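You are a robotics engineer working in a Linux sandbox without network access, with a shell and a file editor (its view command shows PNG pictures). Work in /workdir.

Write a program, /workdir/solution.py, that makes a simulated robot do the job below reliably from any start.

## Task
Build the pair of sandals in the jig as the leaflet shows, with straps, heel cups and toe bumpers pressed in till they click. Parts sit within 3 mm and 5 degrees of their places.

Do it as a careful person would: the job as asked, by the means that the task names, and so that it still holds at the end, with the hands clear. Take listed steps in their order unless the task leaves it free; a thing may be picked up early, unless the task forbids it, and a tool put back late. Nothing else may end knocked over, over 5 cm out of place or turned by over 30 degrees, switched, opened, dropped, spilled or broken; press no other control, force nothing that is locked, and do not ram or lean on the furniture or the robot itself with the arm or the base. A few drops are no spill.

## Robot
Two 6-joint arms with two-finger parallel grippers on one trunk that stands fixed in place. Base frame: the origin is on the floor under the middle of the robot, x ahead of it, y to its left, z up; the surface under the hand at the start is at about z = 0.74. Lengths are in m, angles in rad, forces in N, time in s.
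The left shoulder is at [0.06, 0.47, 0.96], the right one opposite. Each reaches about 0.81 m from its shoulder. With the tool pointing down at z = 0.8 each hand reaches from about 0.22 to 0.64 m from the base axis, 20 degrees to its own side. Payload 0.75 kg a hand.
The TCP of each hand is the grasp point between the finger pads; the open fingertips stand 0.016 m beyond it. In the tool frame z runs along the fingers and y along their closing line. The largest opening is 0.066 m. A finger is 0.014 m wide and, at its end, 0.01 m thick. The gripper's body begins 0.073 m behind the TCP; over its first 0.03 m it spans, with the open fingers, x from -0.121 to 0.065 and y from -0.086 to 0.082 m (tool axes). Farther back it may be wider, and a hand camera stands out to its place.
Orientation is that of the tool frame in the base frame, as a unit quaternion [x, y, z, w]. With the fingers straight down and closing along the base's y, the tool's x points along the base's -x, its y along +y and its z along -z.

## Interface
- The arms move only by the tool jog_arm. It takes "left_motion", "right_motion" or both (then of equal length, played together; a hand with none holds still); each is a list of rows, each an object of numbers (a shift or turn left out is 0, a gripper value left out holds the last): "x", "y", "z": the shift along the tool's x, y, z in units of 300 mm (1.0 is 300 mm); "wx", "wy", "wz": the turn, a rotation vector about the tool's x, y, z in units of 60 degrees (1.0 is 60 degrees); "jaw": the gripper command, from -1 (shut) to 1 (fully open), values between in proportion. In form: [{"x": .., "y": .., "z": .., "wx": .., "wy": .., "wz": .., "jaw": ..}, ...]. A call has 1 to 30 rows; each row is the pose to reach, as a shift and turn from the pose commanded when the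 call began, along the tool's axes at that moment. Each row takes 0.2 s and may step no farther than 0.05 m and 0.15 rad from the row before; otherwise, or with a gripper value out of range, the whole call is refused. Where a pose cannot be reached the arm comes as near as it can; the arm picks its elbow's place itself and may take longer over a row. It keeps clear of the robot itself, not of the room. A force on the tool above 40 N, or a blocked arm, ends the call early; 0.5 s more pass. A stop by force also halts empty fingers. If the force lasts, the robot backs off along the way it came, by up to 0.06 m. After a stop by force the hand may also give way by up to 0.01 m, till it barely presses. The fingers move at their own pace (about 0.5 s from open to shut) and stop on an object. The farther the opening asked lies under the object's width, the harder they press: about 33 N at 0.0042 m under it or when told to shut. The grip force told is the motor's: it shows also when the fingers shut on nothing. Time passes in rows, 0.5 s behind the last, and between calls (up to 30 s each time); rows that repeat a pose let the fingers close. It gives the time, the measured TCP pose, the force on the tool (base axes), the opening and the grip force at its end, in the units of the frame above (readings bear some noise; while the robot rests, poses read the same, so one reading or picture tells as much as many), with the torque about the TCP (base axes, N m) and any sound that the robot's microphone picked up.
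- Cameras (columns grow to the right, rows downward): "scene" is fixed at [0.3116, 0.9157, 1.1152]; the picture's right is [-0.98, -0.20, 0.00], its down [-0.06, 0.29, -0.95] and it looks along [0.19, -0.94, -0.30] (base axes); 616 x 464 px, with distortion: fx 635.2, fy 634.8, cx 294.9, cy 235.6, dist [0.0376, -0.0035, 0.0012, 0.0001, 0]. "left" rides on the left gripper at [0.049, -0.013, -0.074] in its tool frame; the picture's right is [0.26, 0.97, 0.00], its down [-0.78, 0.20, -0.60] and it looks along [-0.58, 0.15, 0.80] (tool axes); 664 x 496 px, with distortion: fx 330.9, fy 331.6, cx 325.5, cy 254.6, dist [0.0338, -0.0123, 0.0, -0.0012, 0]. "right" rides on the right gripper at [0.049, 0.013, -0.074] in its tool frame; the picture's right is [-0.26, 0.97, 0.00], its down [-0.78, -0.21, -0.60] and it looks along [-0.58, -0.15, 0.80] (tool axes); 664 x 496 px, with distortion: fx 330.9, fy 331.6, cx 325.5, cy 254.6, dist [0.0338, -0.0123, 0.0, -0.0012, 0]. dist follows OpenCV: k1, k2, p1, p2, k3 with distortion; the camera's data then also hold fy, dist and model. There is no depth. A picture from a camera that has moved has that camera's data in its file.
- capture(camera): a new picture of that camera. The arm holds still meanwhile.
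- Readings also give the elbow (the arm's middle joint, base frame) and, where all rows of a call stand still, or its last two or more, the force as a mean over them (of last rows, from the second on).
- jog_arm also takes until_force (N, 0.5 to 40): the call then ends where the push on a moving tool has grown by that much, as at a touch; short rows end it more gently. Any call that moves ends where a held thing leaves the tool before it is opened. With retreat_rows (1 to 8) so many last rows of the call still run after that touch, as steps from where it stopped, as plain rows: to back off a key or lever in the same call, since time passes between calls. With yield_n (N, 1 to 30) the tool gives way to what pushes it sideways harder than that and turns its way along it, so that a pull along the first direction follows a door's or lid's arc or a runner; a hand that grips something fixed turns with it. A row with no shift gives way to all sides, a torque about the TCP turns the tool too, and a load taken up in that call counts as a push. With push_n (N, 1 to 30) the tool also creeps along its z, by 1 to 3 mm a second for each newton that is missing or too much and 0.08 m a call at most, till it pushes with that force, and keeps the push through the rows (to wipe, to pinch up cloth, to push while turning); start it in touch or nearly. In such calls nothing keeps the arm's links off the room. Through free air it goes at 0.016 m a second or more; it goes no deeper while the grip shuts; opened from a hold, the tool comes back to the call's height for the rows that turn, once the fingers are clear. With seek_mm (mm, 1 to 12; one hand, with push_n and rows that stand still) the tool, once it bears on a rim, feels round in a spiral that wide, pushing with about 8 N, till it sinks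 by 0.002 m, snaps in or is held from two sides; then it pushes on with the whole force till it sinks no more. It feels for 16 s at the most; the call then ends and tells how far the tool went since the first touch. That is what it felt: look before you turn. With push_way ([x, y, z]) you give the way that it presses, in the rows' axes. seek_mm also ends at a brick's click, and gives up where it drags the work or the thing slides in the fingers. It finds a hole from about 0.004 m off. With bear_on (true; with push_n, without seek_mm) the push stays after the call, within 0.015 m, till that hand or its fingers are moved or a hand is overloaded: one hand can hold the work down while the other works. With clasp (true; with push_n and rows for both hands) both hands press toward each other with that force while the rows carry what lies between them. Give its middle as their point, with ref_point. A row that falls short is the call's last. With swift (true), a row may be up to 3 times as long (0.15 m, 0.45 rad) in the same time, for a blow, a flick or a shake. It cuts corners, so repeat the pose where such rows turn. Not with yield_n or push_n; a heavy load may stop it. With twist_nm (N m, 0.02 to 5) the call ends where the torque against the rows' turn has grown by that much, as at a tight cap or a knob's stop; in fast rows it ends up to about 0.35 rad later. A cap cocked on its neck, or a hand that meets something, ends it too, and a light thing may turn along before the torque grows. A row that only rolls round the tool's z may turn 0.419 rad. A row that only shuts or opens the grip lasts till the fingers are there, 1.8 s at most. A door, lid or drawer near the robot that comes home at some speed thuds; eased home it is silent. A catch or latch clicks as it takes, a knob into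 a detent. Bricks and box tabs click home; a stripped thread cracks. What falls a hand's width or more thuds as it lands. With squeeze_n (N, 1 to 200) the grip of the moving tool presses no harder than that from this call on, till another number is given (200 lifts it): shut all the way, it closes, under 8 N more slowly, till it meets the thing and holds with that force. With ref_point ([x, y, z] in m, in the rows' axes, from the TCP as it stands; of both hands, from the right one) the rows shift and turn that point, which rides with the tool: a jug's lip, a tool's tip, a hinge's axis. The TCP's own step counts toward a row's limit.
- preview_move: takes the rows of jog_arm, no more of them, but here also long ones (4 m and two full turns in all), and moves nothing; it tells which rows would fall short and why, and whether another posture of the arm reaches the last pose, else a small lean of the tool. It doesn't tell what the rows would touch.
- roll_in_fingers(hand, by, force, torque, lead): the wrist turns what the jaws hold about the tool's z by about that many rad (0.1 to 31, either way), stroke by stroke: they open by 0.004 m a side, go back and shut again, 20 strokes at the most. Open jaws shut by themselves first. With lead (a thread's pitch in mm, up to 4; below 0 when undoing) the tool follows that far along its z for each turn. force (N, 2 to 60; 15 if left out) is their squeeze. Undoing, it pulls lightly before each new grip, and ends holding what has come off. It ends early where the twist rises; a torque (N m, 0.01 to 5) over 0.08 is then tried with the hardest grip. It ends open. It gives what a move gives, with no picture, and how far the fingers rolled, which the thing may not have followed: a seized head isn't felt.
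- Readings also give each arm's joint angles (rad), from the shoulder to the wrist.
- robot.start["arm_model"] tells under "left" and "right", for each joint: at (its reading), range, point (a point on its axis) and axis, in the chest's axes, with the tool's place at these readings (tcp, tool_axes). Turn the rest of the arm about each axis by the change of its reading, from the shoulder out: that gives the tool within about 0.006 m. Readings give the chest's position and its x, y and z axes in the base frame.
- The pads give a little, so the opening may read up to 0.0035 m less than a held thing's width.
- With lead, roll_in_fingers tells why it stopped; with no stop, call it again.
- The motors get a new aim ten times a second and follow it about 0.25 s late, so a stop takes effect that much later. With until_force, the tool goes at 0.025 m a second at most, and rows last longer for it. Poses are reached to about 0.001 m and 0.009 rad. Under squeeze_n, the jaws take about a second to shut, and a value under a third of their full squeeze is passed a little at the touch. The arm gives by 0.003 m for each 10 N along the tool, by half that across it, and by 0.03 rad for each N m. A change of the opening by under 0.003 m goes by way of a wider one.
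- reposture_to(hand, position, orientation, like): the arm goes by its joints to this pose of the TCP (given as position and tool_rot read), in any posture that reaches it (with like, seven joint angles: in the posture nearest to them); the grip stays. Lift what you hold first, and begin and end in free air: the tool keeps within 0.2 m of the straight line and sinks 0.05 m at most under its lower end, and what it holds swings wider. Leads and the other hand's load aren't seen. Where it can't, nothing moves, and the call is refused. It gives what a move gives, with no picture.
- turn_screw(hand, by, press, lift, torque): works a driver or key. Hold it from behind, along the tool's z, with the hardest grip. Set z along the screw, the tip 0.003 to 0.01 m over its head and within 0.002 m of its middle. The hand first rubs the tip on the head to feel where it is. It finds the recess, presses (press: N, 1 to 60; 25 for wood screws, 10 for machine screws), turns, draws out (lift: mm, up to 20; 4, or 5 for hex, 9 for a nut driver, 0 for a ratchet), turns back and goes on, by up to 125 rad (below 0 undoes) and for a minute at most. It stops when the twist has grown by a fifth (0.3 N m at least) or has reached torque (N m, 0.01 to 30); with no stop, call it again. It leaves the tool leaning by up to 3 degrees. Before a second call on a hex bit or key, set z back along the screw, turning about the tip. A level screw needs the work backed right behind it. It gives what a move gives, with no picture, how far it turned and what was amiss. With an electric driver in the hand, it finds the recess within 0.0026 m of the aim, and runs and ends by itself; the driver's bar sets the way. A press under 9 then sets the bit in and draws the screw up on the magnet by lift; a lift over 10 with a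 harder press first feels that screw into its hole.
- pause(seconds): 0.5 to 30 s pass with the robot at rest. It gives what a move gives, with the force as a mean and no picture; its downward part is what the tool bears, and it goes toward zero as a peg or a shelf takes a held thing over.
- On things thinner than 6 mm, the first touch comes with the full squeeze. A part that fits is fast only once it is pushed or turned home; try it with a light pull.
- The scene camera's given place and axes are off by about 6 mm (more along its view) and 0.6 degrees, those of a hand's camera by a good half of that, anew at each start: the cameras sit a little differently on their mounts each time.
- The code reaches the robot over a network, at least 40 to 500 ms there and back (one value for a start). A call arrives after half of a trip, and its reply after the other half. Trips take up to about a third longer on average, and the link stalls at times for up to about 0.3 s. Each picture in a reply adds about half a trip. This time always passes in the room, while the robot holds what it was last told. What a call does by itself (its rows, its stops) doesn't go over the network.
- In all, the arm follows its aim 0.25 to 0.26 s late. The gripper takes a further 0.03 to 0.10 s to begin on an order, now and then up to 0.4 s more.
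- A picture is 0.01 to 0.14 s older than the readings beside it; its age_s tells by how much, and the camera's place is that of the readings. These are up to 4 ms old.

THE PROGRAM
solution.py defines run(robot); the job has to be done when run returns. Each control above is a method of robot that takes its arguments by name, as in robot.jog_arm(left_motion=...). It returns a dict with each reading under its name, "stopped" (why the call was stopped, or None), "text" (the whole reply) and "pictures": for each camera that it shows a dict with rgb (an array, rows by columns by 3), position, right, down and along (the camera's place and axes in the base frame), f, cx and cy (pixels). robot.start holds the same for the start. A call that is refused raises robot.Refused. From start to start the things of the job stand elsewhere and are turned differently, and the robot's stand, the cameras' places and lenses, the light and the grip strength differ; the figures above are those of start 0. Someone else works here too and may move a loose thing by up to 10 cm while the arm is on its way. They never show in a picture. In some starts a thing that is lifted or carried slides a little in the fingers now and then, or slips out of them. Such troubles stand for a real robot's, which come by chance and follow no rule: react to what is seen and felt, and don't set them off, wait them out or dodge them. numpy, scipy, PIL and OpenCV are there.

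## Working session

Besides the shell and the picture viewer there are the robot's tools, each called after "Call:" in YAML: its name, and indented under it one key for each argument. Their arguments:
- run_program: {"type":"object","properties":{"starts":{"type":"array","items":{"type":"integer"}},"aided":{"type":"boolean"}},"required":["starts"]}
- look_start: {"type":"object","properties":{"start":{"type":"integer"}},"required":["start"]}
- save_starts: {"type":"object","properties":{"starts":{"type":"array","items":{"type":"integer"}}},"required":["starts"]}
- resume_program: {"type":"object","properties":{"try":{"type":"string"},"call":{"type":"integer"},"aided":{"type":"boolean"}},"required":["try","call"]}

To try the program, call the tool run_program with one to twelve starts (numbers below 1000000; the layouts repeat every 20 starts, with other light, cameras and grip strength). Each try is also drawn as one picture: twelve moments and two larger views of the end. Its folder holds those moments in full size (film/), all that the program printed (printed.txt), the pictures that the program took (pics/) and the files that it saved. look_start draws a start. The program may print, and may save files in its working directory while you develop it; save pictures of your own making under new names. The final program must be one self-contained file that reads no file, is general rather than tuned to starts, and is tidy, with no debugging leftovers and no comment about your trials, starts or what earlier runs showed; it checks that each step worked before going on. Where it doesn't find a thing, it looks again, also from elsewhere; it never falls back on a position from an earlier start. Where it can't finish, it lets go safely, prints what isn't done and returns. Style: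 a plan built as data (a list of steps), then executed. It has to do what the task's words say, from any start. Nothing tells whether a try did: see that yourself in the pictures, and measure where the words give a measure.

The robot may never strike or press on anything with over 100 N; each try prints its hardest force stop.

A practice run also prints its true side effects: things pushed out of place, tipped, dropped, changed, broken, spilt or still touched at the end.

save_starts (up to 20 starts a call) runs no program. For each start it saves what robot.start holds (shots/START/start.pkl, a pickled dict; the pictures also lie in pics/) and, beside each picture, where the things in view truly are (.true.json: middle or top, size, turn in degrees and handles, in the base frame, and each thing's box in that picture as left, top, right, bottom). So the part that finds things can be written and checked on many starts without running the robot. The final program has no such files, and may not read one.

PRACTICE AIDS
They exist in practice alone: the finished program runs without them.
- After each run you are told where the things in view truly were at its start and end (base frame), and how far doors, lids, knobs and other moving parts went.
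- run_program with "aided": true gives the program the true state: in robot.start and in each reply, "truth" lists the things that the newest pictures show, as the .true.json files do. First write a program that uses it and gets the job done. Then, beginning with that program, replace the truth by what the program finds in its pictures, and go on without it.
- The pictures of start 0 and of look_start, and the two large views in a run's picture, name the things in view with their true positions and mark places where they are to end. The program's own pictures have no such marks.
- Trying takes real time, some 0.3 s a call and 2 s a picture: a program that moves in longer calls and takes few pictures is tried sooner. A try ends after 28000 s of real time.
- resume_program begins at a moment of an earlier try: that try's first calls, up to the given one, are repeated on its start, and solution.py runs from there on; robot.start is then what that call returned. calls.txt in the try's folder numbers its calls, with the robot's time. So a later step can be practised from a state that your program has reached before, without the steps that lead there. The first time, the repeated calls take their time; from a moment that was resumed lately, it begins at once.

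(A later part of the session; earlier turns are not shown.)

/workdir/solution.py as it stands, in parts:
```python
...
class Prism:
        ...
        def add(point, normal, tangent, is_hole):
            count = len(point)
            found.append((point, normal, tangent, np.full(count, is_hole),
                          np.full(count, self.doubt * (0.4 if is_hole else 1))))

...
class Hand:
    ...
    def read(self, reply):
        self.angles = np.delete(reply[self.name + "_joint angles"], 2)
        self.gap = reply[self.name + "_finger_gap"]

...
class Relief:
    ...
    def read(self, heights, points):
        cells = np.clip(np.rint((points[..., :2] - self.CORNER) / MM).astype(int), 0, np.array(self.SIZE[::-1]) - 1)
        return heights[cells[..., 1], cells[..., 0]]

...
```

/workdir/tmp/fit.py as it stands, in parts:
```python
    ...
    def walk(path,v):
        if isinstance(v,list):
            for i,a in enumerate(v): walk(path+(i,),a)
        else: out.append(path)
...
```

View /workdir/tmp/ends.png

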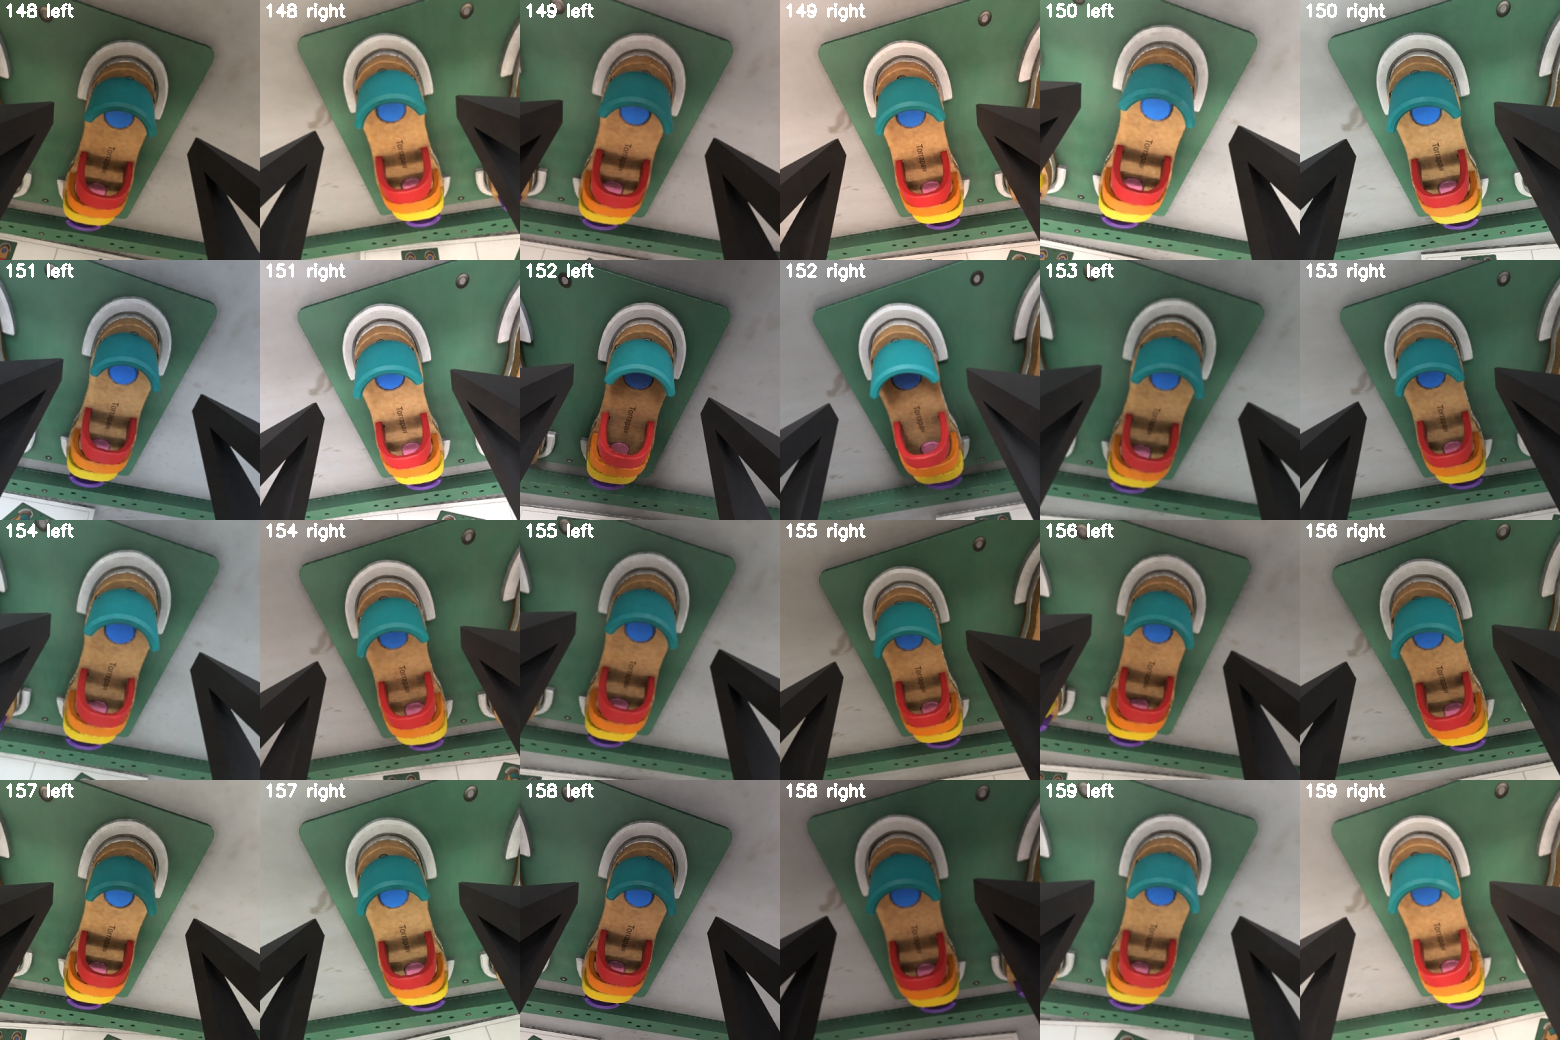

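View /workdir/tmp/shanks.png

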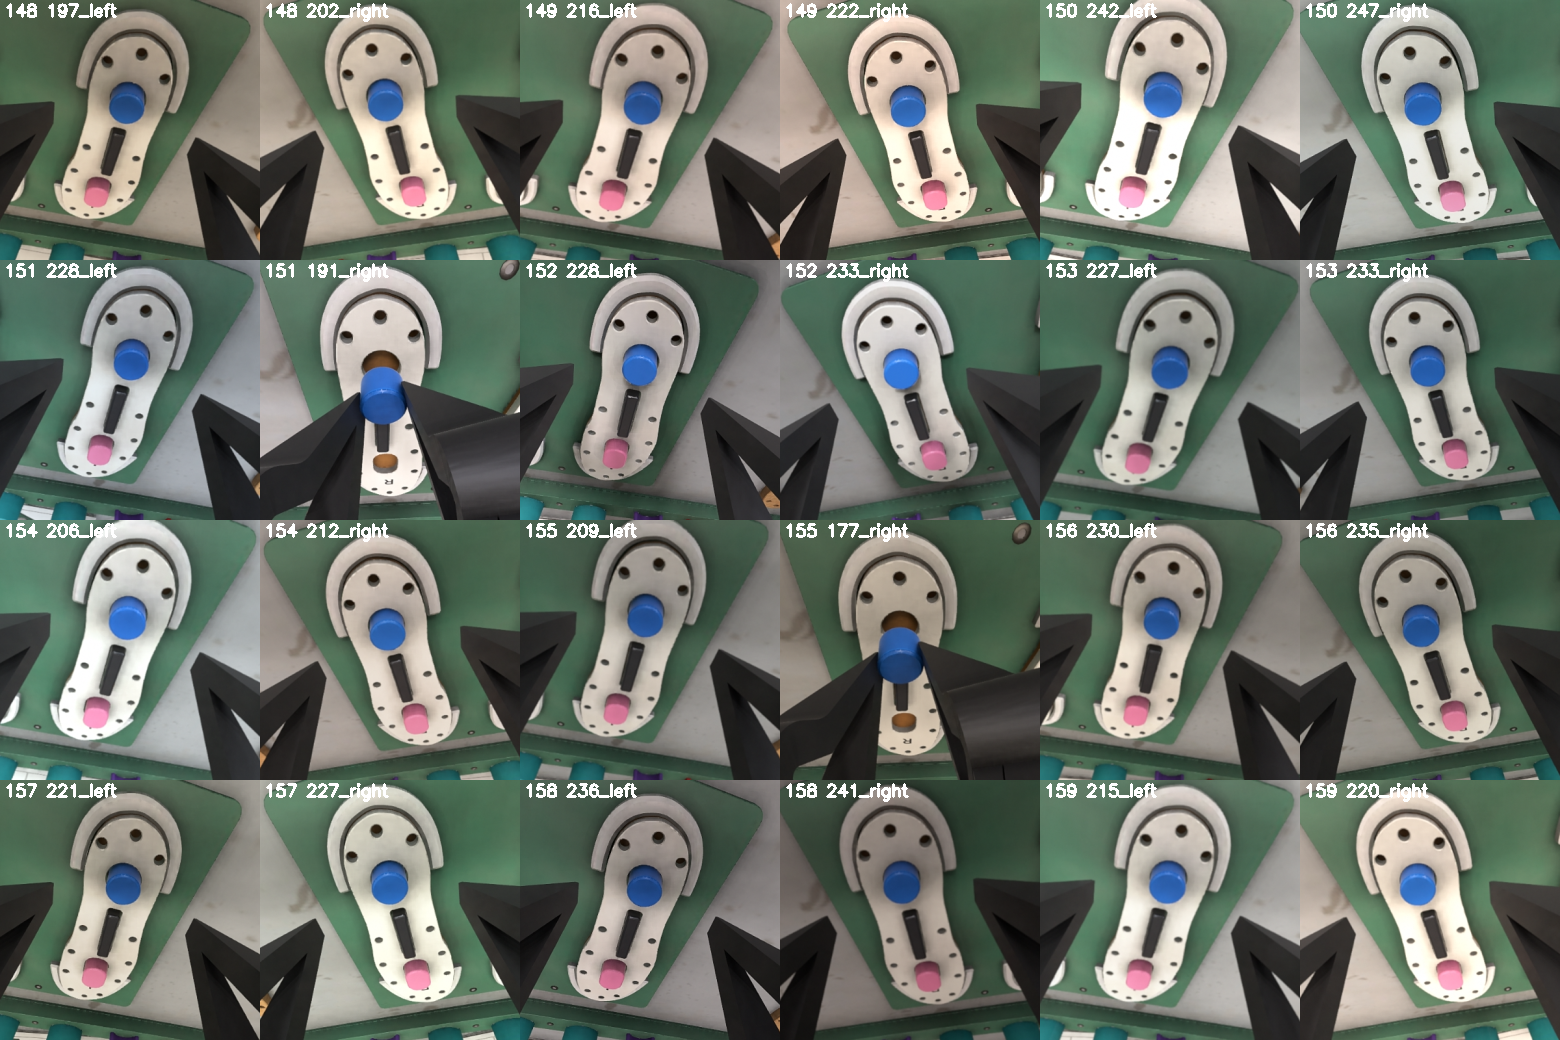

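View /workdir/runs/039_start154/film.png

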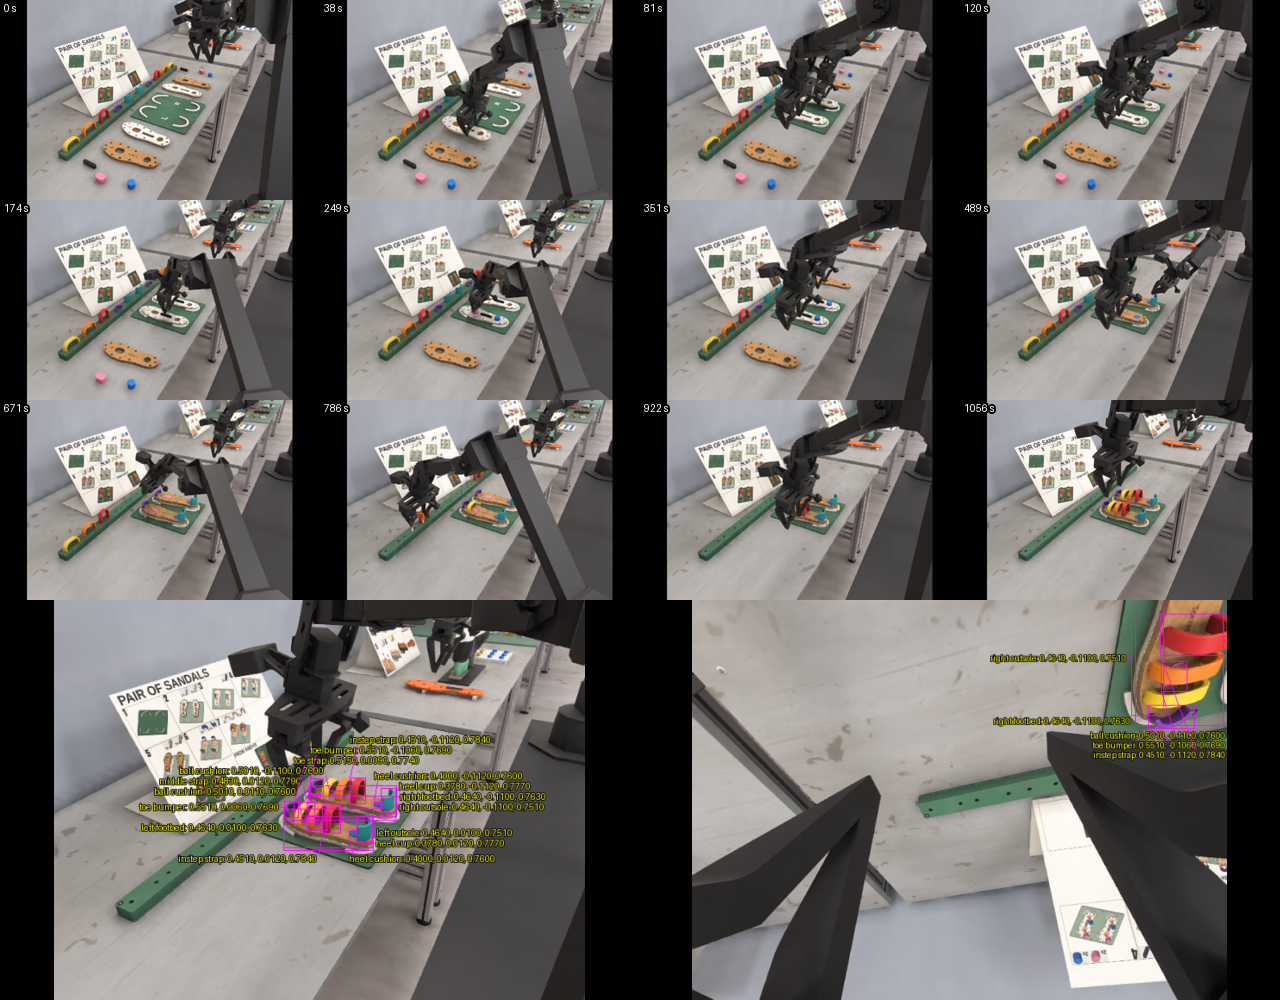

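```bash
cd /workdir && echo "--- suspicious words"; grep -nEi "open\(|pickle|truth|imwrite|imread|\.note|# note|debug|todo|trial |start [0-9]|earlier run|np\.load|os\." solution.py; echo "--- comments"; grep -nE "^\s*#" solution.py | grep -v -- "-----"; echo "--- prints"; grep -n "print(" solution.py; echo "--- long lines: $(awk 'length>120' solution.py | wc -l)"; python - <<'EOF'
import ast,collections
src=open('/workdir/solution.py').read(); t=ast.parse(src)
used=collections.Counter()
for n in ast.walk(t):
    if isinstance(n,ast.Name) and isinstance(n.ctx,ast.Load): used[n.id]+=1
    if isinstance(n,ast.Attribute) and isinstance(n.ctx,ast.Load): used[n.attr]+=1
    if isinstance(n,ast.Constant) and isinstance(n.value,str): used[n.value]+=1
defs=set()
for n in ast.walk(t):
    if isinstance(n,(ast.FunctionDef,ast.ClassDef)): defs.add(n.name)
    if isinstance(n,ast.Name) and isinstance(n.ctx,ast.Store): defs.add(n.id)
    if isinstance(n,ast.Attribute) and isinstance(n.ctx,ast.Store): defs.add(n.attr)
    if isinstance(n,ast.alias): defs.add((n.asname or n.name).split('.')[0])
print('unused:',sorted(d for d in defs if not used[d]))
for f in ast.walk(t):
    if isinstance(f,ast.FunctionDef):
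        st={n.id for n in ast.walk(f) if isinstance(n,ast.Name) and isinstance(n.ctx,ast.Store)}
        ld={n.id for n in ast.walk(f) if isinstance(n,ast.Name) and isinstance(n.ctx,ast.Load)}
        if st-ld-{'_'}: print('unused local in',f.name,st-ld-{'_'})
EOF
```

```text
--- suspicious words
--- comments
568:# The trim takes readings to true poses: joint offsets, bending under weight, shifts of base and tool, and a
569:# remainder that wanders as the arm moves.
573:# The lag takes commands to readings: a bias and a friction band for each joint, sag under weight, and a shift of
574:# the controller's aim.
878:# The sides of this part mirror what is round it. Its outline fits less well, and a wrong pose may fit better.
1421:# How deep (mm) a part sinks into its place, how deep it has to be to count as started, and how high its worst corner
1422:# may stand for it to count as in there.
--- prints
1801:            print(f"The {part} looks home, but its click was not heard.")
1902:                print(f"Trouble: {trouble}.")
1914:        print("Both sandals are built.")
1917:        print("Not done:", ", ".join(missing) or "the last check of the sandals")
--- long lines: 0
unused: ['_', '__init__', '__str__']
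```

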